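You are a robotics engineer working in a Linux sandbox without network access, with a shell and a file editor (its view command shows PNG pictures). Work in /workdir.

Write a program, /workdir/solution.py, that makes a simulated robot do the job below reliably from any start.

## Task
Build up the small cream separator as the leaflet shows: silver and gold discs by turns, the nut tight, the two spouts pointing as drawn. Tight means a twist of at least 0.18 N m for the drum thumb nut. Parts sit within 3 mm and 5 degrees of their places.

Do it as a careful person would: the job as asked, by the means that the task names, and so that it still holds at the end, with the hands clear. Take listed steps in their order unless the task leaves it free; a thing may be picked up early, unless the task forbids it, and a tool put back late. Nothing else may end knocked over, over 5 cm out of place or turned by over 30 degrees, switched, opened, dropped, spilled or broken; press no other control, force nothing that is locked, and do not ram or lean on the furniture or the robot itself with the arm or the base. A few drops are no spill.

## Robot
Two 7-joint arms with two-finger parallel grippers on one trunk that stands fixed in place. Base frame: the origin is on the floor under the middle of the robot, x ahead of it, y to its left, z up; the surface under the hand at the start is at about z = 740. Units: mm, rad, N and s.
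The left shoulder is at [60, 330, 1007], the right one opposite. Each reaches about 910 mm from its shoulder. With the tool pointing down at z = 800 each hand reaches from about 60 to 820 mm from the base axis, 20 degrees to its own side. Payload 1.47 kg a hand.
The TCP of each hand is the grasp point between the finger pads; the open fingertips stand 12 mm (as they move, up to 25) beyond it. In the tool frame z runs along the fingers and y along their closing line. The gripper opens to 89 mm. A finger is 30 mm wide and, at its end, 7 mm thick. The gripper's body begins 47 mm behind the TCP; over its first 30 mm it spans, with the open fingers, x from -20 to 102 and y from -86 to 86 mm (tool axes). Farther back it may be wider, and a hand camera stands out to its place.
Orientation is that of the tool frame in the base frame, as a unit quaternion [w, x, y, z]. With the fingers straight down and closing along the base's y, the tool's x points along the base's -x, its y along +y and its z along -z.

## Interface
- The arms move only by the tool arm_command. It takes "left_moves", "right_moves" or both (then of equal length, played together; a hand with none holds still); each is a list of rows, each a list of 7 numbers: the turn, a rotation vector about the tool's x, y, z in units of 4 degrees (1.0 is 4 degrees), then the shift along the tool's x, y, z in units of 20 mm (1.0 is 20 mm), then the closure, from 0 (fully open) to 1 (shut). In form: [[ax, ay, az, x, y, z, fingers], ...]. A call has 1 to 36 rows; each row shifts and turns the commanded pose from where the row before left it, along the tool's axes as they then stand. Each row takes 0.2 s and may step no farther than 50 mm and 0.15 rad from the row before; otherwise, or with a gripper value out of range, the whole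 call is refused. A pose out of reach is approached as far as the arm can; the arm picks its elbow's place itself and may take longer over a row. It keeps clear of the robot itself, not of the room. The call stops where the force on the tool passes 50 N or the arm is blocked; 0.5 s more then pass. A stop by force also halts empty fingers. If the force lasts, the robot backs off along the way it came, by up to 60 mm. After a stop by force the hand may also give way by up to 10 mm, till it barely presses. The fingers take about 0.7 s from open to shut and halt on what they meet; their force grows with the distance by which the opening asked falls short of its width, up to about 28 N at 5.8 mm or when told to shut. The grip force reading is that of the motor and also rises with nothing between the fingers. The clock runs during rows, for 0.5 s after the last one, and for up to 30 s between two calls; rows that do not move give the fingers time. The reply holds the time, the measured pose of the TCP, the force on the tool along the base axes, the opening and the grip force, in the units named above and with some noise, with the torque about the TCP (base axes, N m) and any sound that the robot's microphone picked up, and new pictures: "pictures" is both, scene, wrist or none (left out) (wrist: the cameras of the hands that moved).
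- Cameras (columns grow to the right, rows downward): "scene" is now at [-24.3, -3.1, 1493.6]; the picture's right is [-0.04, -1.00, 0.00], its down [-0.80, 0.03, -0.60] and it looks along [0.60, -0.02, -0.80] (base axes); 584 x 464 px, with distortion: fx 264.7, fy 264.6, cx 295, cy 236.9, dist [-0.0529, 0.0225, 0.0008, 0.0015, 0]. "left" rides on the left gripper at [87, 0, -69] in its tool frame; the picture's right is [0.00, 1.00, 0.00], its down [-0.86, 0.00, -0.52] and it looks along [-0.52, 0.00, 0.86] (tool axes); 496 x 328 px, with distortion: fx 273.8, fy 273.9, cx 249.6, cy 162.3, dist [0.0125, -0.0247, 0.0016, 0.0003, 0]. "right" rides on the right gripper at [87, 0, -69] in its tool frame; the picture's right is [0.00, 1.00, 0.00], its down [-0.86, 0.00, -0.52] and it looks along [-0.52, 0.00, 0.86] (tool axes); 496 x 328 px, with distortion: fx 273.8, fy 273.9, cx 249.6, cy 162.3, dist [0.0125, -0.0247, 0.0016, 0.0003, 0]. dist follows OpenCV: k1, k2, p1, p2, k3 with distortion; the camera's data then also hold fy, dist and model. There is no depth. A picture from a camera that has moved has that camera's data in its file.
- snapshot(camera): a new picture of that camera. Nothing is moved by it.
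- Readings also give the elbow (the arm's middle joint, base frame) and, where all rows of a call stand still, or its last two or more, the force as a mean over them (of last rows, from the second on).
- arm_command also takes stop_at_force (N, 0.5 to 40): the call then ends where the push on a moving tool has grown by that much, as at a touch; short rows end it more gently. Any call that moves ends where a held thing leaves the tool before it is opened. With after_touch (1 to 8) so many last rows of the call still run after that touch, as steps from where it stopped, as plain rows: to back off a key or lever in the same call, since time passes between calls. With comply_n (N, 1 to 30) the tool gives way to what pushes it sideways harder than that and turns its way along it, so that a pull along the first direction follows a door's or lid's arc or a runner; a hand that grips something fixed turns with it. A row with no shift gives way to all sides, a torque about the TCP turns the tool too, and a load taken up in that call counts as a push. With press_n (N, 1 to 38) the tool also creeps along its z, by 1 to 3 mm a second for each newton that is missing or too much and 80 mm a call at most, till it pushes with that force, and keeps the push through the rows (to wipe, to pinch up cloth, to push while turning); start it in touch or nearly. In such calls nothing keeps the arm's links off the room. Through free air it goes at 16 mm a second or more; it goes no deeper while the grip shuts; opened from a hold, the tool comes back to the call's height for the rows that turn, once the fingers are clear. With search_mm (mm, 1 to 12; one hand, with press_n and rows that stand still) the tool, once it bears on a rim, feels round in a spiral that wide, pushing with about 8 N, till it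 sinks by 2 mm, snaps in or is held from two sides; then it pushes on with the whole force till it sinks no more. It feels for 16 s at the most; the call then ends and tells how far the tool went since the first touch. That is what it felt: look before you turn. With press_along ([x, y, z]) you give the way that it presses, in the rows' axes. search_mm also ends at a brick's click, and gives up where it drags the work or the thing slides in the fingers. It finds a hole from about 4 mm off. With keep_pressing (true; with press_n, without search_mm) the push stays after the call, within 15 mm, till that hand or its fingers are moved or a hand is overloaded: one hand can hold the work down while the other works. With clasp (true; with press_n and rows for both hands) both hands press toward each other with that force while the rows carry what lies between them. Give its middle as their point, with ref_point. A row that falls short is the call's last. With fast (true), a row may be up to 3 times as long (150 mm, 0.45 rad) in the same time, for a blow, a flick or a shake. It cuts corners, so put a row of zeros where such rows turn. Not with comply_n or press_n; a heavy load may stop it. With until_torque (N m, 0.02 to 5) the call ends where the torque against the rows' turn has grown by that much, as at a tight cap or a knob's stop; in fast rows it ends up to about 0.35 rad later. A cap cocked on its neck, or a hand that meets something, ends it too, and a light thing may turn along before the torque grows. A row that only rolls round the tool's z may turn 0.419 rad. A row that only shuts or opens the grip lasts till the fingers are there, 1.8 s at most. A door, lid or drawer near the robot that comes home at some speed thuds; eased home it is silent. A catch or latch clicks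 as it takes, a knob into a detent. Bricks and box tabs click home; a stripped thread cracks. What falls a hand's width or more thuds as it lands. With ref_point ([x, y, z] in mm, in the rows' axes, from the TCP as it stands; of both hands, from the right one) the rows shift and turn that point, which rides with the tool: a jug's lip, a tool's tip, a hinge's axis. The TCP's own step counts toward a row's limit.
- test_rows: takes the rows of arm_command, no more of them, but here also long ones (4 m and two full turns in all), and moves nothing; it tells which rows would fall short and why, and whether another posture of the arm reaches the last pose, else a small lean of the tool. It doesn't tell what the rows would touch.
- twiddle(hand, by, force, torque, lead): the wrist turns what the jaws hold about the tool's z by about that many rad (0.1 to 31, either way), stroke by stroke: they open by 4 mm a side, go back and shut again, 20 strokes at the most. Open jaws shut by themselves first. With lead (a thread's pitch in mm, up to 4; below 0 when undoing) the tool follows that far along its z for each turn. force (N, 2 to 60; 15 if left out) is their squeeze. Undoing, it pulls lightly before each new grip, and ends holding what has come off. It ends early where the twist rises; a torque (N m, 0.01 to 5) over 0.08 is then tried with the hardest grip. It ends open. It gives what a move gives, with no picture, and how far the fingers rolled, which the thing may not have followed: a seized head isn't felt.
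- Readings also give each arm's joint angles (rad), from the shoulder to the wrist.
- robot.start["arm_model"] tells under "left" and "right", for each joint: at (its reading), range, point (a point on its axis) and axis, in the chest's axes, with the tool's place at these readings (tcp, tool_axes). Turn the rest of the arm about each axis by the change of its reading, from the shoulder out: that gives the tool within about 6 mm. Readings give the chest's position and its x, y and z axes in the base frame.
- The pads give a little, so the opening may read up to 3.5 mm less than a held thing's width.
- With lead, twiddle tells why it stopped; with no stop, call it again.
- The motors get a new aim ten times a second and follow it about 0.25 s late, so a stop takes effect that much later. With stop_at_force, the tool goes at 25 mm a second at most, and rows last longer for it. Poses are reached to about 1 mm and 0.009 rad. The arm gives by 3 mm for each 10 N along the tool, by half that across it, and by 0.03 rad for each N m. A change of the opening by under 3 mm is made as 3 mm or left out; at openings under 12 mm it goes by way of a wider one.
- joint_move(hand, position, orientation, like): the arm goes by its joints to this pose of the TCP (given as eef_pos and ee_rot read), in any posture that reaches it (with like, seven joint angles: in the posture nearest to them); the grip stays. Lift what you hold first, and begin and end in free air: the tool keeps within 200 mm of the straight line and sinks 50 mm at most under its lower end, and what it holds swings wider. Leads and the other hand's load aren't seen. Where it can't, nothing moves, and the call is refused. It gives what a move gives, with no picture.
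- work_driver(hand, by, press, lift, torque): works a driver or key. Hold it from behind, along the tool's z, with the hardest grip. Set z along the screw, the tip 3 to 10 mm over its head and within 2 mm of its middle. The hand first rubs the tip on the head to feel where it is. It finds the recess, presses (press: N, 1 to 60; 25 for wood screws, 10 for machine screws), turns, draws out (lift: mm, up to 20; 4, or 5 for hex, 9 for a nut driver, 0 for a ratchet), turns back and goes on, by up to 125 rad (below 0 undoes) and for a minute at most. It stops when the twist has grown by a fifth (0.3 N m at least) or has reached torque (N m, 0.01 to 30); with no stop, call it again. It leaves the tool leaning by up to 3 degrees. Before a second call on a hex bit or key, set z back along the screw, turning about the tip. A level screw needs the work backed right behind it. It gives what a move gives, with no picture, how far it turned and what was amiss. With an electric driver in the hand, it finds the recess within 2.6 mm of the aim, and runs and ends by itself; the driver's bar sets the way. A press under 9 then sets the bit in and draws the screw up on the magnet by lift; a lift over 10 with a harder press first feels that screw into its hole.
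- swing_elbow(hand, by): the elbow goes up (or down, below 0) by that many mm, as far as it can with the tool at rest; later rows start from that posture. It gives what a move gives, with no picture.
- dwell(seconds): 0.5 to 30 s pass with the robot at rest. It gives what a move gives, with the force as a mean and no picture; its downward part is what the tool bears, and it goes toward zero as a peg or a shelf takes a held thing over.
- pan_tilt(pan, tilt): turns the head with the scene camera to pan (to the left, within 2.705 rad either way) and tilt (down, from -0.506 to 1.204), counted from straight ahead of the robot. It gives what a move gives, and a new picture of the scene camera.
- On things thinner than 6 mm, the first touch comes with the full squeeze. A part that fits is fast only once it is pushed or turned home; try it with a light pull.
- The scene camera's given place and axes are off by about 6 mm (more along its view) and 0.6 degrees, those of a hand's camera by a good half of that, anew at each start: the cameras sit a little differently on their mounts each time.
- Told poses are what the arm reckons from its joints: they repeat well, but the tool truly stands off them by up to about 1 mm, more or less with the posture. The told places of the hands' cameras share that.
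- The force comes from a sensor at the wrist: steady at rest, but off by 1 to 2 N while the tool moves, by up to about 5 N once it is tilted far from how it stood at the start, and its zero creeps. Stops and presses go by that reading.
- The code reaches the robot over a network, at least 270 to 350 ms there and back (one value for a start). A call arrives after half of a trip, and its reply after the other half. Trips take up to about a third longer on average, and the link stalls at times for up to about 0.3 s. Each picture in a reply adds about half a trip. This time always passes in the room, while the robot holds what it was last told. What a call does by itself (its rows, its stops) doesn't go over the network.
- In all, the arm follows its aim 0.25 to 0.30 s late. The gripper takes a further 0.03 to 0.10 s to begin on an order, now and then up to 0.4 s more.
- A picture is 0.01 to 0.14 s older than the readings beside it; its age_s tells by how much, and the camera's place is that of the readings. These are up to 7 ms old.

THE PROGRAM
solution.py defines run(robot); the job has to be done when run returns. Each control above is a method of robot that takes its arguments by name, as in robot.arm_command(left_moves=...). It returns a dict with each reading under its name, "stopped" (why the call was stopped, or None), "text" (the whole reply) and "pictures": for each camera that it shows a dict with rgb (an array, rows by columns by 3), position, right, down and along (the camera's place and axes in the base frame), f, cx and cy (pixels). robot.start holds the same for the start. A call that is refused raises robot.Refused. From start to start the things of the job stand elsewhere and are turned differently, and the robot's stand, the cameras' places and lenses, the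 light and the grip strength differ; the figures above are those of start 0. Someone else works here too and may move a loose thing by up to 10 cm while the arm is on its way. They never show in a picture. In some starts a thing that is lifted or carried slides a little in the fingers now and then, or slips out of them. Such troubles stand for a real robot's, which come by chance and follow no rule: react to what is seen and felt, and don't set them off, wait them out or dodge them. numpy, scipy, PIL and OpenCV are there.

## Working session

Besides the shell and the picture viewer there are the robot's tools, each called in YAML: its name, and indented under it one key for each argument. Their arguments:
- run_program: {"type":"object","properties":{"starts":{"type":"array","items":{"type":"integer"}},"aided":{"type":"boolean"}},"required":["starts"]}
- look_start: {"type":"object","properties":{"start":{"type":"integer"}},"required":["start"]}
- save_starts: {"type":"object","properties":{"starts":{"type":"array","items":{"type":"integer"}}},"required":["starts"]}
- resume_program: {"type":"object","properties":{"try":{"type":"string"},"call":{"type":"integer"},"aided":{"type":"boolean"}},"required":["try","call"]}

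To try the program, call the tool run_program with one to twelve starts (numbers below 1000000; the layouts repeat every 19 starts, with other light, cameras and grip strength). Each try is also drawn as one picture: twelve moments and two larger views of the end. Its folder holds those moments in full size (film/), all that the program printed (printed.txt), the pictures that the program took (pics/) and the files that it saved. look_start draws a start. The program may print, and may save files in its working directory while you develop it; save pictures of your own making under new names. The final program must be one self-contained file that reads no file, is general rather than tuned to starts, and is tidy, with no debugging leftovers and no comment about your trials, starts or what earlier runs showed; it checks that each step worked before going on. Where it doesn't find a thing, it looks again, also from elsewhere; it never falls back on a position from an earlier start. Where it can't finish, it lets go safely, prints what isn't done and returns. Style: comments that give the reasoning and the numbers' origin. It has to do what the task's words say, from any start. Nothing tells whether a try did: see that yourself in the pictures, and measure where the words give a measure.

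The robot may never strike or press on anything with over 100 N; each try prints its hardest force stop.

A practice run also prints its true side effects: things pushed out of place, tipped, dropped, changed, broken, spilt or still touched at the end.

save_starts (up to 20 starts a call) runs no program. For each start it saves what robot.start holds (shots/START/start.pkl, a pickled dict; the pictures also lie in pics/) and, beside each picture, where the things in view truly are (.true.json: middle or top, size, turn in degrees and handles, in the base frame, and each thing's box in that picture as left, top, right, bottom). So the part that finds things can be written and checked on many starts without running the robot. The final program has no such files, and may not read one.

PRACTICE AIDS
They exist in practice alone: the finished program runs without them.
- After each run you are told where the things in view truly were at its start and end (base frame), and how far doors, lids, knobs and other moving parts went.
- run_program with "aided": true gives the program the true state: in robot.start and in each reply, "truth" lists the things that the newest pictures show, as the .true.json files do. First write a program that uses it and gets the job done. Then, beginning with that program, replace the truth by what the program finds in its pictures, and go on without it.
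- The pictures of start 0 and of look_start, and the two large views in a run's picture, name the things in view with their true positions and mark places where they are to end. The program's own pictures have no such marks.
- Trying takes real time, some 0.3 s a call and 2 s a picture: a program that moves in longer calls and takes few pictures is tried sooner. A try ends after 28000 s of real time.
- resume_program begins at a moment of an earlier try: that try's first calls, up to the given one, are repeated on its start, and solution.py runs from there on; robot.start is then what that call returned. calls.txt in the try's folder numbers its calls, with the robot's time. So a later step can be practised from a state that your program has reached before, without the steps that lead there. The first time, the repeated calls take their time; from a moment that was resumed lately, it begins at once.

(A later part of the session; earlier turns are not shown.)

```bash
cd /workdir/dev; cat p0_head.py p1_vision.py
```

```text
import cv2
import numpy as np
from scipy import ndimage
from scipy.spatial.transform import Rotation

TABLE = 740.0
UP = np.array([0.0, 0.0, 1.0])


class Trouble(Exception):
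    """A step did not work."""


def wrap(angle, period=360.0):
    return (angle + period / 2) % period - period / 2


def toward(angle):
    """The level unit vector at this compass angle (degrees from +x to +y)."""
    angle = np.radians(angle)
    return np.stack([np.cos(angle), np.sin(angle), 0 * angle], -1)


def bearing(vector):
    return np.degrees(np.arctan2(vector[..., 1], vector[..., 0]))


def unit(vector):
    return vector / np.maximum(np.linalg.norm(vector, axis=-1, keepdims=True), 1e-9)


def tool_axes(pose):
    """Tool axes as columns, for poses (x, y, z, heading, lean, roll).

    At zero angles the fingers point down and the camera side faces +x. A lean
    swings the fingers toward the camera side, about their closing line, so the
    pads stay upright; the heading then turns all of it about the vertical.
    """
    angles = np.asarray(pose, float)[..., 3:] * [1, -1, 1]
    return Rotation.from_euler("ZYX", angles, degrees=True).as_matrix() * [1, -1, -1]


def pose_of(point, axes, near):
    """The pose with these tool axes, its heading within half a turn of `near`."""
    heading, lean, roll = Rotation.from_matrix(axes * [1, -1, -1]).as_euler("ZYX", degrees=True)
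    return np.r_[point, near + wrap(heading - near), -lean, roll]


def raised(pose, by):
    return pose + [0, 0, by, 0, 0, 0]


def finger_reach(gap):
    """How far the fingertips stand beyond the TCP: they swing on 52 mm links."""
    return np.sqrt(52.0 ** 2 - (gap / 2 - 10) ** 2) - 26.7


class Shape:
    """A turned part: its section, and the circles where it shows a crisp edge.

    Both are in (radius, height over the foot), measured in close pictures.
    """

    CELL = 0.5

    def __init__(self, sections, circles):
        corners = np.concatenate(sections)
        self.radius, self.height = corners.max(0)
        self.circles = np.array(circles, float)
        self.solid = np.zeros((int(self.height / self.CELL) + 3, int(self.radius / self.CELL) + 3), np.uint8)
        for section in sections:
            cv2.fillPoly(self.solid, [np.round(np.array(section) / self.CELL).astype(np.int32)], 1)

    def contains(self, local):
        row = np.round(local[..., 2] / self.CELL).astype(int)
        column = np.round(np.hypot(local[..., 0], local[..., 1]) / self.CELL).astype(int)
        rows, columns = self.solid.shape
        return (row >= 0) & (self.solid[np.clip(row, 0, rows - 1), np.minimum(column, columns - 1)] > 0)

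    def outline(self, spacing):
        """Points about `spacing` mm apart on the circles, their tangents and circle numbers."""
        points, tangents, numbers = [], [], []
        for number, (radius, height) in enumerate(self.circles):
            count = int(np.clip(2 * np.pi * radius / spacing, 16, 120))
            angles = (np.arange(count) + 0.5) * 360.0 / count
            points.append(radius * toward(angles) + height * UP)
            tangents.append(toward(angles + 90))
            numbers.append(np.full(count, number))
        return np.concatenate(points), np.concatenate(tangents), np.concatenate(numbers)

    def skin(self):
        """Points spread over the faces that look up."""
        radii = np.linspace(0, self.radius - 1.5, 12)[2:]
        columns = self.solid[:, np.round(radii / self.CELL).astype(int)]
        tops = (columns * np.arange(len(columns))[:, None]).max(0) * self.CELL
        points = radii[:, None, None] * toward(np.arange(0, 360, 15.0)) + tops[:, None, None] * UP
        return points[columns.any(0)].reshape(-1, 3)


def ring(inner, outer, low, high):
    return [(inner, low), (outer, low), (outer, high), (inner, high)]


def spout(bore):
    return Shape([ring(53.3, 56.6, 8, 38), ring(bore, 53.3, 0, 9), ring(bore, bore + 3.1, 0, 20)],
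                 [(56.6, 38), (53.3, 38), (bore + 3.1, 20), (bore, 20)])


DISC = Shape([[(7.5, 15), (12.5, 15), (27, 0), (28, 0), (28, 1.5), (13, 16.5), (7.5, 16.5)]],
             [(28, 1.5), (13, 16.5), (7.5, 16.5)])
SHAPES = {
    "stand": Shape([ring(53.8, 57.8, 88, 112),
                    [(0, 0), (44, 0), (36, 25), (36, 60), (57.8, 78), (57.8, 90), (0, 90)],
                    ring(0, 14.8, 88, 95), ring(0, 4.5, 93, 105)],
                   [(57.8, 112), (53.8, 112), (14.8, 95)]),
    "tank": Shape([[(0, 0), (53.3, 0), (57, 11), (82.2, 40), (82.2, 94.5), (79.2, 94.5), (79.2, 41), (54, 13), (0, 13)],
                   ring(0, 5.5, 10, 86), ring(0, 11.8, 86, 107)],
                  [(82.2, 94.5), (79.2, 94.5), (11.8, 107)]),
    "milk": spout(37.4),
    "cream": spout(31.5),
    "chamber": Shape([ring(53.3, 56.6, 8, 45), ring(4.7, 53.3, 0, 19), ring(27.7, 30.8, 19, 27)],
                     [(56.6, 45), (53.3, 45), (30.8, 27), (27.7, 27), (4.7, 19)]),
    "hood": Shape([[(31, 0), (33.8, 0), (33.8, 31.5), (16, 49), (16, 59.5), (7.5, 59.5), (7.5, 50), (31, 30)]],
                  [(33.8, 31.5), (16, 59.5), (7.5, 59.5)]),
    "base": Shape([[(0, 0), (33.8, 0), (33.8, 7), (24, 7.4), (13, 19), (13, 21), (7, 21), (7, 67),
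                    (6, 68.5), (6, 77), (5.1, 77.8), (0, 77.8)]],
                  [(33.8, 7), (24, 7.4), (13, 21), (5.1, 77.8)]),
    "top": Shape([[(7.5, 15), (12.5, 15), (27.3, 0), (28.3, 0), (28.3, 1.5), (13, 17), (11.2, 17),
                   (11.2, 26.8), (7.5, 26.8)]],
                 [(28.3, 1.5), (11.2, 26.8), (7.5, 26.8)]),
    "silver": DISC,
    "gold": DISC,
    "float": Shape([ring(0, 24.6, 0, 10), ring(0, 6.7, 10, 24)], [(24.6, 10), (6.7, 24)]),
    "nut": Shape([ring(6, 13.1, 0, 13)], [(13.1, 13), (6, 13)]),
}
NAMES = {"base": "drum base", "silver": "silver disc", "gold": "gold disc", "top": "top disc", "hood": "drum hood",
         "nut": "thumb nut", "milk": "milk spout", "cream": "cream spout", "chamber": "float chamber",
         "float": "float", "tank": "milk tank"}

# Hue (degrees), least saturation and least brightness of the coloured parts; the others are grey or white.
TINTS = {"stand": (-15, 16, 0.3, 0.15), "cream": (28, 65, 0.42, 0.15), "gold": (31, 65, 0.45, 0.25),
         "nut": (24, 68, 0.3, 0.2), "top": (200, 240, 0.25, 0.15), "float": (10, 28, 0.52, 0.55),
         "chamber": (90, 170, 0.19, 0.15), "mat": (65, 175, 0.11, 0.1)}


def tinted(kind, rgb):
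    """Which pixels have the colour of this kind of part, or of the mat."""
    hue, saturation, value = np.moveaxis(cv2.cvtColor(rgb / np.float32(255), cv2.COLOR_RGB2HSV), -1, 0)
    if kind not in TINTS:
        return (saturation < 0.36) & (value > 0.2) & ~(tinted("mat", rgb) & (value < 0.56))
    low, high, vivid, bright = TINTS[kind]
    return ((hue - low) % 360 < high - low) & (saturation > vivid) & (value > bright)


class Body:
    """A part at a place: the middle of its foot, its axes and, where it matters, its turn.

    Glare and blur make a part look up to 0.3 mm larger or smaller. That is its
    swell, which would otherwise be taken for a change of distance.
    """

    def __init__(self, kind, foot, axes=np.eye(3), yaw=None, swell=0.0):
        self.kind, self.shape = kind, SHAPES[kind]
        self.foot, self.axes, self.yaw, self.swell = np.array(foot, float), axes, yaw, swell
        self.merit = 0.0

    def shifted(self, step, pivot=0.0):
        """Moved by step[:3] and tipped by step[3:5] (rad) about its axis point `pivot` mm up."""
        axes = Rotation.from_rotvec([step[3], step[4], 0]).as_matrix() @ self.axes
        return Body(self.kind, self.at(pivot) + step[:3] - pivot * axes[:, 2], axes, self.yaw, self.swell)

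    def at(self, height):
        return self.foot + height * self.axes[:, 2]

    def world(self, local):
        return local @ self.axes.T + self.foot

    def tip_angle(self):
        return np.degrees(np.arccos(np.clip(self.axes[2, 2], -1, 1)))

    def hides(self, points, eye):
        """Which points lie behind this part. The first 2 mm are spared for its own edges."""
        local, way = (points - self.foot) @ self.axes, unit(eye - points) @ self.axes
        way[abs(way) < 1e-6] = 1e-6
        reach = self.shape.radius
        ends = (np.array([[-reach, -reach, 0], [reach, reach, self.shape.height]])[:, None] - local) / way
        enter, leave = np.maximum(ends.min(0).max(1), 2.0), ends.max(0).min(1)
        hidden = leave > enter
        if hidden.any():
            steps = enter[hidden, None] + np.arange(0, (leave - enter).max(), 1.5)
            hidden[hidden] = self.shape.contains(local[hidden, None] + way[hidden, None] * steps[..., None]).any(1)
        return hidden


class View:
    """A picture with its camera. `mount` corrects the told camera: shift and turn in its own axes."""

    def __init__(self, picture, mount=np.zeros(6), tool=None, gap=None):
        self.picture, self.tool, self.gap = picture, tool, gap
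        self.rgb = np.asarray(picture["rgb"], np.float32)
        self.focal = np.array([picture["f"], picture.get("fy", picture["f"])])
        self.centre = np.array([picture["cx"], picture["cy"]])
        self.dist = np.array(picture.get("dist", np.zeros(5)), float)
        left, _, right = np.linalg.svd(np.array([picture["right"], picture["down"], picture["along"]], float))
        self.told = left @ right
        self.remount(mount)
        self.clear, self.edge_field = self.finger_free(), None

    def remount(self, mount):
        self.eye = np.array(self.picture["position"], float) + mount[:3] @ self.told
        self.axes = Rotation.from_rotvec(mount[3:]).as_matrix().T @ self.told

    def project(self, points):
        local = (points - self.eye) @ self.axes.T
        flat = np.clip(local[..., :2] / np.maximum(local[..., 2:], 1.0), -1.6, 1.6)
        x, y = flat[..., 0], flat[..., 1]
        k1, k2, p1, p2, k3 = self.dist
        r2 = x * x + y * y
        gain = 1 + r2 * (k1 + r2 * (k2 + r2 * k3))
        bent = np.stack([x * gain + 2 * p1 * x * y + p2 * (r2 + 2 * x * x),
                         y * gain + p1 * (r2 + 2 * y * y) + 2 * p2 * x * y], -1)
        return bent * self.focal + self.centre

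    def on_level(self, pixels, height):
        """Where the rays through these pixels meet the level plane at this height."""
        flat = ((np.asarray(pixels, float) - self.centre) / self.focal).reshape(-1, 1, 2)
        flat = cv2.undistortPoints(flat, np.eye(3), self.dist).reshape(-1, 2)
        rays = np.c_[flat, np.ones(len(flat))] @ self.axes
        return self.eye + rays * ((height - self.eye[2]) / np.minimum(rays[:, 2], -1e-3))[:, None]

    def finger_free(self):
        """The pixels that neither the picture's border nor the hand's own fingers spoil."""
        clear = np.zeros(self.rgb.shape[:2], np.uint8)
        clear[3:-3, 3:-3] = 1
        if self.tool is not None:
            tip, axes = finger_reach(self.gap), tool_axes(self.tool)
            # Pad, back plate and link, each as (half width, inner y, outer y, from z, to z) and 1 mm oversize.
            for wide, inner, outer, low, high in ((16, -1, 8, 1, -40), (11, 0, 14, -9, -40), (16, -2, 20, -36, -62)):
                for side in (-1, 1):
                    box = np.array([(x, side * (self.gap / 2 + y), tip + z)
                                    for x in (-wide, wide) for y in (inner, outer) for z in (low, high)])
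                    corners = np.round(self.project(box @ axes.T + self.tool[:3])).astype(np.int32)
                    cv2.fillConvexPoly(clear, cv2.convexHull(corners), 0)
        return clear

    def sample(self, image, pixels, method=cv2.INTER_LINEAR):
        """The image's values at a two-dimensional array of pixel places; zero outside it."""
        return cv2.remap(image, pixels.astype(np.float32), None, method)

    def shows(self, points, blockers=()):
        seen = self.sample(self.clear, self.project(points)[None], cv2.INTER_NEAREST)[0] > 0
        for body in blockers:
            if seen.any():
                seen[seen] = ~body.hides(points[seen], self.eye)
        return seen

    def normals(self, points, tangents):
        along = unit(self.project(points + 0.1 * tangents) - self.project(points))
        return np.stack([along[..., 1], -along[..., 0]], -1)

    def edges(self, points, tangents, window):
        """The colour edge within `window` pixels across each curve point: place, normal, strength."""
        pixels, normals = self.project(points), self.normals(points, tangents)
        offsets = np.arange(-window - 1.5, window + 1.51, 0.25)
        strip = self.sample(self.rgb, pixels[:, None] + normals[:, None] * offsets[:, None], cv2.INTER_CUBIC)
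        slope = 4 * np.linalg.norm(ndimage.gaussian_filter1d(strip, 2, axis=1, order=1, mode="nearest"), axis=2)
        before, here, after = slope[:, :-2], slope[:, 1:-1], slope[:, 2:]
        # A near weak edge beats a far strong one, as most parts have edges a few pixels apart.
        merit = np.where((here > before) & (here >= after) & (abs(offsets[1:-1]) <= window),
                         np.sqrt(here) * np.exp(-(offsets[1:-1] / window) ** 2), 0)
        pick = np.arange(len(points)), merit.argmax(1)
        bend = np.minimum(before[pick] - 2 * here[pick] + after[pick], -1e-6)
        offset = offsets[1:-1][pick[1]] + 0.125 * np.clip((before[pick] - after[pick]) / bend, -2, 2)
        return pixels + normals * offset[:, None], normals, np.where(merit[pick] > 0, here[pick], 0)

    def alignment(self, points, tangents, shifts=np.zeros((1, 3))):
        """For each shift of these curve points: 1 on a strong edge that runs their way, -1 across one."""
        if self.edge_field is None:
            self.edge_field = edge_field(self.rgb)
        x, y = self.normals(points, tangents).T
        found = self.sample(self.edge_field, self.project(points + shifts[:, None]))
        return found[..., 0] * (x * x - y * y) + found[..., 1] * 2 * x * y

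    def scale(self, point):
        """Millimetres per pixel at this point."""
        return np.linalg.norm(point - self.eye) / self.focal[0]


def edge_field(rgb, blur=0.8):
    """Doubling the angle makes light-to-dark and dark-to-light edges alike; 4 levels a pixel count half."""
    smooth = cv2.GaussianBlur(rgb, (0, 0), blur)
    across, down = cv2.Sobel(smooth, -1, 1, 0, scale=1 / 8), cv2.Sobel(smooth, -1, 0, 1, scale=1 / 8)
    xx, yy, xy = (product @ np.ones(3, np.float32) for product in (across * across, down * down, across * down))
    size = np.sqrt(xx + yy)
    return np.dstack([xx - yy, 2 * xy]) / ((size + 4.0) * (size + 1e-3))[..., None]


FIXED = 1e-4
STANDING = (2, 2, 0.5, FIXED, FIXED, 0.3)
TIPPED = (2, 2, 1, 0.04, 0.04, 0.1)


def solve(misses, values, spread, scale):
    """Two rounds of robust Gauss-Newton; `spread` is how far each value is expected to be from zero."""
    for _ in range(2):
        miss = misses(values)
        slopes = np.stack([misses(values + 1e-3 * probe) - miss for probe in np.diag(spread)], 1) * 1e3
        weights = 1 / (1 + (miss / scale) ** 2)
< truncated lines 309-344 >
...ine a body's place on the picture's edges. `spread`: the doubt in x, y, z, both tips (rad) and swell."""
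    step = np.zeros(6)
    for window in (2.0, 1.4, 1.2):
        now = body.shifted(step, pivot)
        points, tangents, _, _ = visible_outline(view, now, blockers)
        if len(points) < 12:
            break
        outward = np.cross(tangents, UP)
        found, normals, strength = view.edges(now.world(points + step[5] * outward), tangents @ now.axes.T, window)
        weights = strength / (strength + 6)

        def misses(trial):
            drawn = view.project(body.shifted(trial, pivot).world(points + trial[5] * outward))
            return ((drawn - found) * normals).sum(1) * weights

        step = solve(misses, step, np.array(spread), window / 4)
    body = body.shifted(step, pivot)
    body.swell += step[5]
    return body


def locate(view, body, shifts, spread, blockers=(), tries=3, pivot=0.0):
    """Try these shifts of a body, refine the best few that lie well apart, and keep the one that matches best."""
    points, tangents, _, _ = visible_outline(view, body, blockers)
    best = body.shifted(np.zeros(5))
    if len(points) < 12:
        return best
    thinned = slice(None, None, 1 + len(points) // 160)
    votes = view.alignment(body.world(points[thinned]), tangents[thinned] @ body.axes.T, shifts).mean(1)
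    for _ in range(tries):
        shift = shifts[votes.argmax()]
        found = fit(view, body.shifted(np.r_[shift, 0, 0]), spread, blockers, pivot=pivot)
        found.merit = match(view, found, blockers)
        best = max(best, found, key=lambda one: one.merit)
        votes[np.linalg.norm(shifts - shift, axis=1) < 2.5] = -1
        if best.merit > 0.85 or votes.max() < 0:
            break
    return best


def calibrate(views, stand):
    """The camera's true seat on the hand, and the stand's place, from several views of the stand.

    The seat is off by some 4 mm and 0.4 degrees. Each view may also be off by
    0.3 mm of its own, because the tool stands a little off its told pose.
    """
    guesses = []
    for view in views:
        depths = np.arange(-12, 12.1, 2)[:, None, None] * unit(stand.at(105) - view.eye)
        guesses.append(locate(view, stand, (grid(14, 1.2) + depths).reshape(-1, 3), (2, 2, 2, FIXED, FIXED, FIXED)))
    spread = np.r_[[4.0] * 3, [0.007] * 3, 30, 30, 1.0, [0.3] * 3 * len(views)]
    values = np.zeros(len(spread))

    def placed(trial):
        for view in views:
            view.remount(trial[:6])
        return [stand.shifted(np.r_[trial[6:9] + own, 0, 0]) for own in trial[9:].reshape(-1, 3)]

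    for scale in (5.0, 1.0, 0.4, 0.4):
        sights = []
        for view, guess in zip(views, guesses):
            points, tangents, _, _ = visible_outline(view, guess)
            found, normals, strength = view.edges(guess.world(points), tangents, 1.5)
            sights.append((points, found, normals * (strength / (strength + 6))[:, None]))

        def misses(trial):
            return np.concatenate([((view.project(body.world(points)) - found) * normals).sum(1)
                                   for view, body, (points, found, normals) in zip(views, placed(trial), sights)])

        values = solve(misses, values, spread, scale)
        guesses = placed(values)
    quality = min(match(view, guess) for view, guess in zip(views, guesses))
    return values[:6], stand.shifted(np.r_[values[6:9], 0, 0]), quality


def colouring(view, body, blockers=()):
    """The share of the body's visible faces that has its colour."""
    points = body.world(body.shape.skin())
    points = points[view.shows(points, [body, *blockers])]
    if len(points) < 15:
        return 0.0
    return float(tinted(body.kind, view.sample(view.rgb, view.project(points)[None])).mean())


class Plan:
    """A picture redrawn as a plan of a level plane, where every level circle is round."""

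    def __init__(self, view, low, high):
        self.view = view
        self.cell = max(1.3 * view.scale(np.r_[np.clip(view.eye[:2], low, high), TABLE]), 1.2)
        self.places = np.stack(np.meshgrid(*(np.arange(a, b, self.cell) for a, b in zip(low, high))), -1)
        self.levels, self.rings = {}, {}

    def level(self, height):
        """Colours and edge directions on the plane at this height, to the nearest 2 mm."""
        height = 2 * round(height / 2)
        if height not in self.levels:
            pixels = self.view.project(np.dstack([self.places, np.full(self.places.shape[:2], height)]))
            rgb = self.view.sample(self.view.rgb, pixels)
            clear = self.view.sample(self.view.clear, pixels, cv2.INTER_NEAREST)[..., None]
            self.levels[height] = rgb * clear, edge_field(rgb, 0.6) * clear
        return self.levels[height]

    def offsets(self, radius):
        line = np.arange(-int(radius / self.cell) - 2, int(radius / self.cell) + 3) * self.cell
        x, y = np.meshgrid(line.astype(np.float32), line.astype(np.float32))
        return np.hypot(x, y), np.arctan2(y, x)

    @staticmethod
    def gather(image, kernel):
        return cv2.filter2D(np.ascontiguousarray(image, np.float32), -1, kernel, borderType=cv2.BORDER_CONSTANT)

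    def ring_votes(self, radius, height):
        """For each place, how much of a circle round it lies on edges that run its way."""
        if (radius, height) not in self.rings:
            distance, angle = self.offsets(radius)
            band = np.maximum(1 - abs(distance - radius) / self.cell, 0)
            field = self.level(height)[1] / band.sum()
            self.rings[radius, height] = (self.gather(field[..., 0], band * np.cos(2 * angle))
                                          + self.gather(field[..., 1], band * np.sin(2 * angle)))
        return self.rings[radius, height]

    def candidates(self, kind, floor, count):
        """The likeliest places for a part of this kind that stands at the height `floor`."""
        shape = SHAPES[kind]
        radius, height = shape.circles[0]
        distance = self.offsets(radius)[0]
        band = ((distance < radius) & (distance > 0.6 * radius)).astype(np.float32)
        colour = self.gather(tinted(kind, self.level(floor + height)[0]), band / band.sum())
        if colour.max() < 0.25:
            return []
        votes = np.mean([self.ring_votes(radius, floor + height) for radius, height in shape.circles], 0)
        votes = votes * np.minimum(colour, 0.6)
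        peaks = (votes == ndimage.maximum_filter(votes, int(16 / self.cell) + 1)) & (votes > 0.1)
        order = np.argsort(-votes[peaks])[:count]
        return [Body(kind, np.r_[place, floor]) for place in self.places[peaks][order]]


# Discs rest 22 mm over the table on the shoulders of their pegs.
PEG_SHOULDER = TABLE + 22
ON_PEGS = ("silver", "gold", "top")
# The leaflet's top view draws the spouts at these angles from the crank.
TROUGHS = {"milk": 135.0, "cream": -135.0}
PERIODS = {"base": 90.0, "milk": 360.0, "cream": 360.0}


def detect(view, kinds, low=(150, -850), high=(1100, 650)):
    """The upright parts of these kinds that a picture shows in an area, each with its merit."""
    rows, columns = view.clear.shape
    corners = view.on_level([(0, 0), (columns, 0), (0, rows), (columns, rows)], TABLE)[:, :2]
    low, high = np.maximum(low, corners.min(0) - 40), np.minimum(high, corners.max(0) + 40)
    if (high - low).min() < 20:
        return []
    plan, found = Plan(view, low, high), []
    for kind in kinds:
        for floor in (PEG_SHOULDER, TABLE) if kind in ON_PEGS else (TABLE,):
            for guess in plan.candidates(kind, floor, 5 if kind in ON_PEGS + ('nut',) else 2):
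                wide = guess.shape.radius > 50
                body = locate(view, guess, grid(9 if wide else 2, 1.0), STANDING, tries=1 + 2 * wide)
                body.merit *= min(1.0, colouring(view, body) / 0.75) * min(1.0, 0.5 + visible_outline(view, body)[3])
                if body.merit > 0.4:
                    body.swell = 0.0
                    found.append(body)
    return found


def footprint(body):
    """Upright cylinders (x, y, radius, top) that cover a standing part."""
    foot, shape = body.foot, body.shape
    radii = np.nonzero(shape.solid.any(0))[0][::-1] * shape.CELL
    tops = np.array([np.nonzero(shape.solid[:, int(r / shape.CELL):].any(1))[0][-1] * shape.CELL for r in radii])
    # Steps of up to 4 mm in height stand in for a cone.
    last = np.nonzero(np.diff(np.r_[tops // 4, -1]))[0]
    cylinders = [(*foot[:2], radii[first], foot[2] + tops[end]) for first, end in zip(np.r_[0, last[:-1] + 1], last)]
    if body.kind in TROUGHS and body.yaw is not None:
        cylinders += [(*(foot + out * toward(body.yaw))[:2], 13, foot[2] + 24) for out in range(62, 118, 11)]
    if body.kind == "stand" and body.yaw is not None:
        # The plate's corners, the crank's hub and the handle.
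        parts = np.array([(x, y, 26, 13) for x in (-33, 33) for y in (-43, 43)]
                         + [(x, 0, 17, 82) for x in (66, 84)] + [(x, 0, 15, 35) for x in (108, 122, 136)], float)
        middles = foot + turned(parts[:, :3] * [1, 1, 0], np.array([body.yaw]))[0]
        cylinders += list(np.c_[middles[:, :2], parts[:, 2], foot[2] + parts[:, 3]])
    return np.array(cylinders)


def overlap(one, other):
    """Whether two standing parts would take up the same room."""
    a, b = footprint(one)[:, None], footprint(other)
    return bool((np.linalg.norm(a[..., :2] - b[:, :2], axis=2) < a[..., 2] + b[:, 2] - 6).any())


def trough_direction(view, body):
    """Where a spout's trough points, or None if not most of it shows.

    The trough is 22 mm wide and reaches out to 123 mm; its top falls from 24 to
    18 mm. Its colour finds it, and its long top edges then give the direction.
    """
    def strip(angles, across, below):
        way, side = toward(angles)[:, None, None], toward(angles + 90)[:, None, None]
        out = np.arange(66.0, 119, 4)[:, None]
        local = out * way + np.array(across)[:, None, None] * side + (30.2 - 0.1 * out - below) * UP
        return (body.foot + local @ Rotation.align_vectors([body.axes[:, 2]], [UP])[0].as_matrix().T).reshape(-1, 3)

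    def coloured(points):
        seen = view.shows(points, [body])
        return (tinted(body.kind, view.sample(view.rgb, view.project(points)[None]))[0] & seen).reshape(len(angles), -1)

    angles = np.arange(0.0, 360, 2)
    flanks = coloured(strip(angles, (-22, 22), 4)).mean(1)
    shares = coloured(strip(angles, (-9, -3, 3, 9), 4)).mean(1) - 0.8 * flanks
    if shares.max() < 0.6:
        return None
    angles = angles[shares.argmax()] + np.arange(-5, 5.1, 0.25)
    points = strip(angles, (-11.2, -8, 8, 11.2), 0)
    tangents = np.repeat(toward(angles) - 0.1 * UP, len(points) // len(angles), axis=0)
    votes = (view.alignment(points, tangents)[0] * view.shows(points, [body])).reshape(len(angles), -1)
    return wrap(angles[ndimage.gaussian_filter1d(votes.mean(1), 3).argmax()])


def turned(points, angles):
    """These points turned about the vertical by each of the angles: one row of points for each."""
    x, y, z = np.asarray(points, float).T[..., None]
    return x * toward(angles)[:, None] + y * toward(angles + 90)[:, None] + z * UP


def crank_direction(views, stand):
    """Where the crank points: the foot plate's edges (108 by 128 mm) give the line, the black hub the end."""
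    angles, line = np.arange(0, 360, 0.5), np.linspace(-0.9, 0.9, 12)
    plate = [(54 * end, 64 * along, 8) for end in (-1, 1) for along in line]
    plate += [(54 * along, 64 * end, 8) for end in (-1, 1) for along in line]
    edges = stand.foot + turned(plate, angles).reshape(-1, 3)
    tangents = turned([(0, 1, 0)] * 24 + [(1, 0, 0)] * 24, angles).reshape(-1, 3)
    hub = stand.foot + turned([(x, y, 76) for x in (72, 82, 92) for y in (-7, 0, 7)], angles).reshape(-1, 3)
    votes = np.zeros(len(angles))
    for view in views:
        dark = (view.sample(view.rgb, view.project(hub)[None])[0].max(1) < 75) & view.shows(hub)
        straight = np.concatenate([view.alignment(points, way)[0] * view.shows(points, [stand])
                                   for points, way in zip(np.split(edges, 4), np.split(tangents, 4))])
        dark = ndimage.uniform_filter1d(dark.reshape(len(angles), -1).mean(1), 60, mode="wrap")
        votes += straight.reshape(len(angles), -1).mean(1) + 0.3 * dark
    return wrap(angles[ndimage.gaussian_filter1d(votes, 2, mode="wrap").argmax()])


def socket_direction(view, base, blockers=()):
    """The turn of the drum base's square socket, and how plainly it shows.

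    Four red marks on the side of the flange stand over the socket's flats.
    """
    angles = np.arange(0.0, 360, 1)
    points = base.world(turned([(34.3, 0, height) for height in (1.5, 3, 4.5)], angles).reshape(-1, 3))
    red, green, _ = view.sample(view.rgb, view.project(points)[None])[0].T
    facing = (unit(view.eye - points) * unit((points - base.foot) * [1, 1, 0])).sum(1) > 0.12
    seen = (facing & view.shows(points, blockers)).reshape(360, -1).all(1)
    redness = ((red - green) / (red + green + 30)).reshape(360, -1).mean(1)
    peaks = ndimage.gaussian_filter1d(redness, 1.5, mode="wrap") - ndimage.median_filter(redness, 25, mode="wrap")
    peaks = (peaks * seen).reshape(4, 90).sum(0)
    return float(peaks.argmax()), peaks.max()


def find_leaflet(view):
    """The middle of the leaflet's lower edge and the direction in which it leans back, or None.

    It is an A3 sheet that leans by 27 degrees: paper inside its outline, mat below and beside it.
    """
    hue, saturation, value = np.moveaxis(cv2.cvtColor(view.rgb / 255, cv2.COLOR_RGB2HSV), -1, 0)
    mat = (hue > 70) & (hue < 190) & (saturation > 0.12)
    if not mat.any():
        return None
    bright = value > 1.4 * np.median(value[mat & (saturation >= np.median(saturation[mat]))])
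    paper, mat = bright & (saturation < 0.35), mat & ~bright
    maps = [cv2.GaussianBlur(mask.astype(np.float32), (0, 0), 1.0) for mask in (paper, mat)]

    def sheet(pairs):
        return [(0.454 * up, along, 0.891 * up) for along, up in pairs]

    row = np.linspace(-195, 195, 14)
    inside = sheet([(along, 10) for along in row] + [(end * 202, up) for end in (-1, 1) for up in (25, 60, 95, 130)])
    outside = [(-14, along, 0) for along in row] + sheet([(end * 224, up) for end in (-1, 1) for up in (5, 20, 35, 50)])
    best = (0.0, np.array([750.0, -100.0, TABLE]), 0.0)
    for reach, step, swing, turn in ((480, 12, 40, 4), (15, 3, 5, 1)):
        places = best[1] + grid(reach, step)
        for angle in best[2] + np.arange(-swing, swing + 1, turn):
            both = [view.sample(image, view.project(places[:, None] + turned(points, np.array([angle]))))
                    for image, points in zip(maps, (inside, outside))]
            votes = (both[0] * both[1]).mean(1)
            if votes.max() > best[0]:
                best = (votes.max(), places[votes.argmax()], angle)
    return best[1:] if best[0] > 0.35 else None
```

```bash
cd /workdir/dev; sed -n 245,295p p1_vision.py; cat p2_motion.py
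```

```text
TIPPED = (2, 2, 1, 0.04, 0.04, 0.1)


def solve(misses, values, spread, scale):
    """Two rounds of robust Gauss-Newton; `spread` is how far each value is expected to be from zero."""
    for _ in range(2):
        miss = misses(values)
        slopes = np.stack([misses(values + 1e-3 * probe) - miss for probe in np.diag(spread)], 1) * 1e3
        weights = 1 / (1 + (miss / scale) ** 2)
        normal = slopes.T @ (slopes * weights[:, None]) + np.eye(len(values))
        values = values - spread * np.linalg.solve(normal, slopes.T @ (miss * weights) + values / spread)
    return values


def visible_outline(view, body, blockers=()):
    """The outline points that this view shows (own axes), their tangents, circles and share of the whole."""
    points, tangents, numbers = body.shape.outline(3 * view.scale(body.at(body.shape.height)))
    seen = view.shows(body.world(points), [body, *blockers])
    points = points + body.swell * np.cross(tangents, UP)
    return points[seen], tangents[seen], numbers[seen], seen.mean()


def grid(reach, step):
    """Level shifts within `reach` mm."""
    line = np.arange(-np.ceil(reach / step), np.ceil(reach / step) + 1) * step
    shifts = np.stack(np.meshgrid(line, line, [0.0]), -1).reshape(-1, 3)
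    return shifts[np.linalg.norm(shifts, axis=1) <= reach + step / 2]


def match(view, body, blockers=()):
    """The share of the visible outline that lies within 0.8 pixels of an edge running its way."""
    points, tangents, numbers, share = visible_outline(view, body, blockers)
    if share < 0.15:
        return 0.0
    points, tangents = body.world(points), tangents @ body.axes.T
    found, normals, strength = view.edges(points, tangents, 1.5)
    hit = ((strength > 3) & (abs(((found - view.project(points)) * normals).sum(1)) < 0.8)
           & (view.alignment(points, tangents)[0] > 0.15))
    counts = np.bincount(numbers)
    weights = np.minimum(counts, 12)
    return float((np.bincount(numbers, hit) / np.maximum(counts, 1) * weights).sum() / weights.sum())


def fit(view, body, spread, blockers=(), pivot=0.0):
    """Refine a body's place on the picture's edges. `spread`: the doubt in x, y, z, both tips (rad) and swell."""
    step = np.zeros(6)
    for window in (2.0, 1.4, 1.2):
        now = body.shifted(step, pivot)
        points, tangents, _, _ = visible_outline(view, now, blockers)
        if len(points) < 12:
            break


OPEN = 89.0
CAMERA = np.array([87.0, 0.0, -69.0])
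SIGHT = np.array([-0.518, 0.0, 0.8555])
FINGER_BALLS = 6


def between(way, step, turn):
    """Poses along the legs of `way`, at most `step` mm and `turn` degrees apart, without the first."""
    poses = []
    for start, end in zip(way[:-1], way[1:]):
        change = end - start
        count = int(np.ceil(max(np.linalg.norm(change[:3]) / step, abs(change[3:]).sum() / turn, 1e-6)))
        poses.extend(start + change * (k + 1) / count for k in range(count))
    return np.array(poses)


def hand_balls(gap):
    """Balls (x, y, z, radius in tool axes) that cover the hand; the first FINGER_BALLS are its fingers."""
    tip, half = finger_reach(gap), gap / 2
    pairs = [(10, half + 3.5, tip - 5, 6), (-10, half + 3.5, tip - 5, 6), (0, half + 6, tip - 22, 15),
             (0, half + 8, tip - 45, 14), (0, 40 + 0.42 * gap, -45 - 0.27 * gap, 13),
             (0, 27, -72, 29), (0, 18, -115, 38)]
    singles = [(0, 0, -72, 28), (0, 0, -160, 44), (0, 0, -205, 45), (0, 0, -250, 52),
               (93, 0, -83, 23), (60, 0, -105, 10)]
    return np.array([(x, side * y, z, r) for x, y, z, r in pairs for side in (-1, 1)] + singles, float)


class Hand:
    """One arm: where it can go, and the calls that move it."""

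    def __init__(self, link, name):
        self.link, self.name = link, name
        self.side = 1 if name == "left" else -1
        start = link.robot.start
        self.shoulder = (np.array(start["chest position"], float)
                         + np.array(start["arm_model"][name]["point"][0]) @ np.array(start["chest axes"]))
        self.mount = np.zeros(6)
        self.opening, self.load, self.source = OPEN, None, None
        self.aim = self.pose()

    def read(self, what):
        return np.array(self.link.last[f"{self.name}_{what}"], float)

    def pose(self):
        point = self.read("eef_pos")
        axes = Rotation.from_quat(np.roll(self.read("ee_rot"), -1)).as_matrix()
        return pose_of(point, axes, self.outward(point) + self.side * np.degrees(self.read("joint angles")[6]))

    def gap(self):
        return float(self.read("finger_gap"))

    def outward(self, point):
        """The heading straight away from the shoulder, where the last joint is in mid range."""
        return bearing(point[..., :3] - self.shoulder)

    def posture(self, poses):
        """Wrist, elbow, the wrist's bend and the last joint's turn, with the elbow up.

        From arm_model: the wrist lies 247 mm behind the TCP and 76 mm off the
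        tool's axis, the upper arm is 298 mm long, the forearm 351 mm, and the
        forearm's own axis dips by 12.75 degrees from that line.
        """
        axes = tool_axes(poses)
        along, behind = axes[..., 2], poses[:, :3] - 247 * axes[..., 2]
        forearm = unit(behind - self.shoulder)
        for _ in range(3):
            across = forearm - along * (forearm * along).sum(1, keepdims=True)
            wrists = behind - 76 * unit(across)
            span = wrists - self.shoulder
            length = np.clip(np.linalg.norm(span, axis=1), 100, 648)
            dip = (np.arcsin(unit(span)[:, 2])
                   - np.arccos((length ** 2 + 351 ** 2 - 298 ** 2) / (2 * 351 * length)))[:, None]
            level = toward(bearing(span))
            elbows = wrists - 351 * (level * np.cos(dip) + UP * np.sin(dip))
            forearm = level * np.cos(dip - 0.2225) + UP * np.sin(dip - 0.2225)
        turn = np.degrees(np.arccos(np.clip((unit(across) * axes[..., 0]).sum(1), -1, 1)))
        return wrists, elbows, np.linalg.norm(across, axis=1), turn

    def slack(self, poses, passing=False):
        """How many mm of reach are left; negative where a pose is not to be used.

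        Shoulder to wrist spans 180 to 648 mm and the last joint 175 degrees each
        way. The ends are shunned, and so is the far side of the table, where the
        other arm waits. A straight wrist may flip over, so it is only passed through.
        """
        wrists, _, bend, turn = self.posture(poses)
        span = np.linalg.norm(wrists - self.shoulder, axis=1)
        limits = [640 - span, span - 235, 3 * (150 - abs(poses[:, 3] - self.outward(poses))),
                  380 + self.side * poses[:, 1]]
        return np.minimum.reduce(limits if passing else limits + [3 * (150 - turn), 200 * (bend - 0.25)])

    def balls(self, poses, gap):
        """Middles and radii of balls that cover the hand and the forearm."""
        local = hand_balls(gap)
        middles = poses[:, None, :3] + np.einsum("nij,kj->nki", tool_axes(poses), local[:, :3])
        wrists, elbows = self.posture(poses)[:2]
        forearm = wrists[:, None] + (elbows - wrists)[:, None] * np.array([0, 0.2, 0.4, 0.6])[:, None]
        return np.concatenate([middles, forearm], 1), np.r_[local[:, 3], np.full(4, 55.0)]

    def command(self, poses, **options):
        """Send rows through these poses. True if nothing stopped them or kept them short."""
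        closure = float(np.clip(1 - self.opening / OPEN, 0, 1))
        chain = np.vstack([self.aim, poses])
        axes = tool_axes(chain)
        turns = Rotation.from_matrix(axes[:-1].transpose(0, 2, 1) @ axes[1:]).as_rotvec(degrees=True)
        shifts = np.einsum("nji,nj->ni", axes[:-1], np.diff(chain[:, :3], axis=0))
        rows = np.c_[turns / 4, shifts / 20, np.full(len(turns), closure)].tolist()
        for first in range(0, len(rows), 36):
            now = {key: value for key, value in options.items() if key != "pictures" or first + 36 >= len(rows)}
            reply = self.link.call("arm_command", **{f"{self.name}_moves": rows[first:first + 36]}, **now)
            if reply["stopped"] or "out of reach" in reply["text"]:
                self.aim = self.pose()
                return False
        # The joints stick by up to half a millimetre, so a reading corrects the aim only in part.
        drift = self.pose() - chain[-1]
        drift[3] = wrap(drift[3])
        self.aim = chain[-1] + (drift if "press_n" in options or "comply_n" in options else 0.25 * drift)
        return True

    def move(self, *way, step=35.0, settle=2, **options):
        """Go through these poses. Still rows at the end let the arm catch up with its aim."""
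        poses = between([self.aim, *way], step, 7.5)
        return self.command(np.vstack([poses] + [poses[-1]] * settle), **options)

    def must_move(self, *way, **options):
        if not self.move(*way, **options):
            raise Trouble(f"the {self.name} hand stopped short ({self.link.last['stopped'] or 'out of reach'})")

    def set_opening(self, opening, **options):
        self.opening = float(np.clip(opening, 0, OPEN))
        self.command(np.array([self.aim] * 2), **options)

    def holding(self):
        """Whether the fingers still stand on a part, short of the opening asked."""
        return self.load is not None and self.gap() > self.opening + 2.5

    def carried(self, pose):
        """The held part, were the tool at this pose."""
        axes = tool_axes(pose)
        yaw = None if self.load.yaw is None else wrap(self.load.yaw + pose[3])
        return Body(self.load.kind, pose[:3] + axes @ self.load.foot, axes @ self.load.axes, yaw, self.load.swell)

    def hold(self, body, pose):
        """Note that this body rides with the tool, which stands at this pose."""
        axes = tool_axes(pose)
        yaw = None if body.yaw is None else body.yaw - pose[3]
        self.load = Body(body.kind, (body.foot - pose[:3]) @ axes, axes.T @ body.axes, yaw, body.swell)

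    def view(self):
        """What the hand's camera sees: the last reply's picture if there is one, else a new one."""
        pictures = self.link.last.get("pictures") or {}
        if self.name not in pictures:
            pictures = self.link.call("snapshot", camera=self.name)["pictures"]
        return View(pictures[self.name], self.mount, self.pose(), self.gap())

    def sighting(self, point, distance, heading, lean):
        """The pose whose camera looks straight at a point from this far."""
        pose = np.r_[0, 0, 0, heading, lean, 0.0]
        pose[:3] = point - tool_axes(pose) @ (CAMERA + distance * SIGHT)
        return pose

    def home(self):
        """Beside the work and 300 mm over the table, out of the other arm's way."""
        return np.r_[self.shoulder[:2] + (280, self.side * 230), TABLE + 330, self.side * 40, 0, 0]

    def wound_up(self):
        """Whether the arm has drifted far from the elbow-up posture on which all reach is reckoned."""
        joints = np.degrees(self.read("joint angles"))
        strayed = np.linalg.norm(self.read("elbow") - self.posture(self.aim[None])[1][0])
        return strayed > 90 or abs(joints[0] + self.side * self.outward(self.aim)) > 75 or abs(joints[4]) > 100

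    def unwind(self, pose):
        """Go there by the joints, into the posture with the elbow up and the last joint centred."""
        angle = -self.side * np.radians(self.outward(pose))
        swing = self.side * np.radians(pose[3] - self.outward(pose))
        quaternion = np.roll(Rotation.from_matrix(tool_axes(pose)).as_quat(), 1)
        self.link.call("joint_move", hand=self.name, position=pose[:3].tolist(), orientation=quaternion.tolist(),
                       like=[angle, 0.0, 0.0, 2.0, 0.0, 1.2, swing])
        self.aim = self.pose()


class Link:
    """The robot, and the newest of each of its readings."""

    def __init__(self, robot):
        self.robot, self.last = robot, dict(robot.start)

    def call(self, control, **arguments):
        try:
            reply = getattr(self.robot, control)(**arguments)
        except self.robot.Refused as refusal:
            raise Trouble(f"{control} was refused ({refusal})") from refusal
        self.last = {**self.last, "pictures": {}, **reply}
        return reply
```

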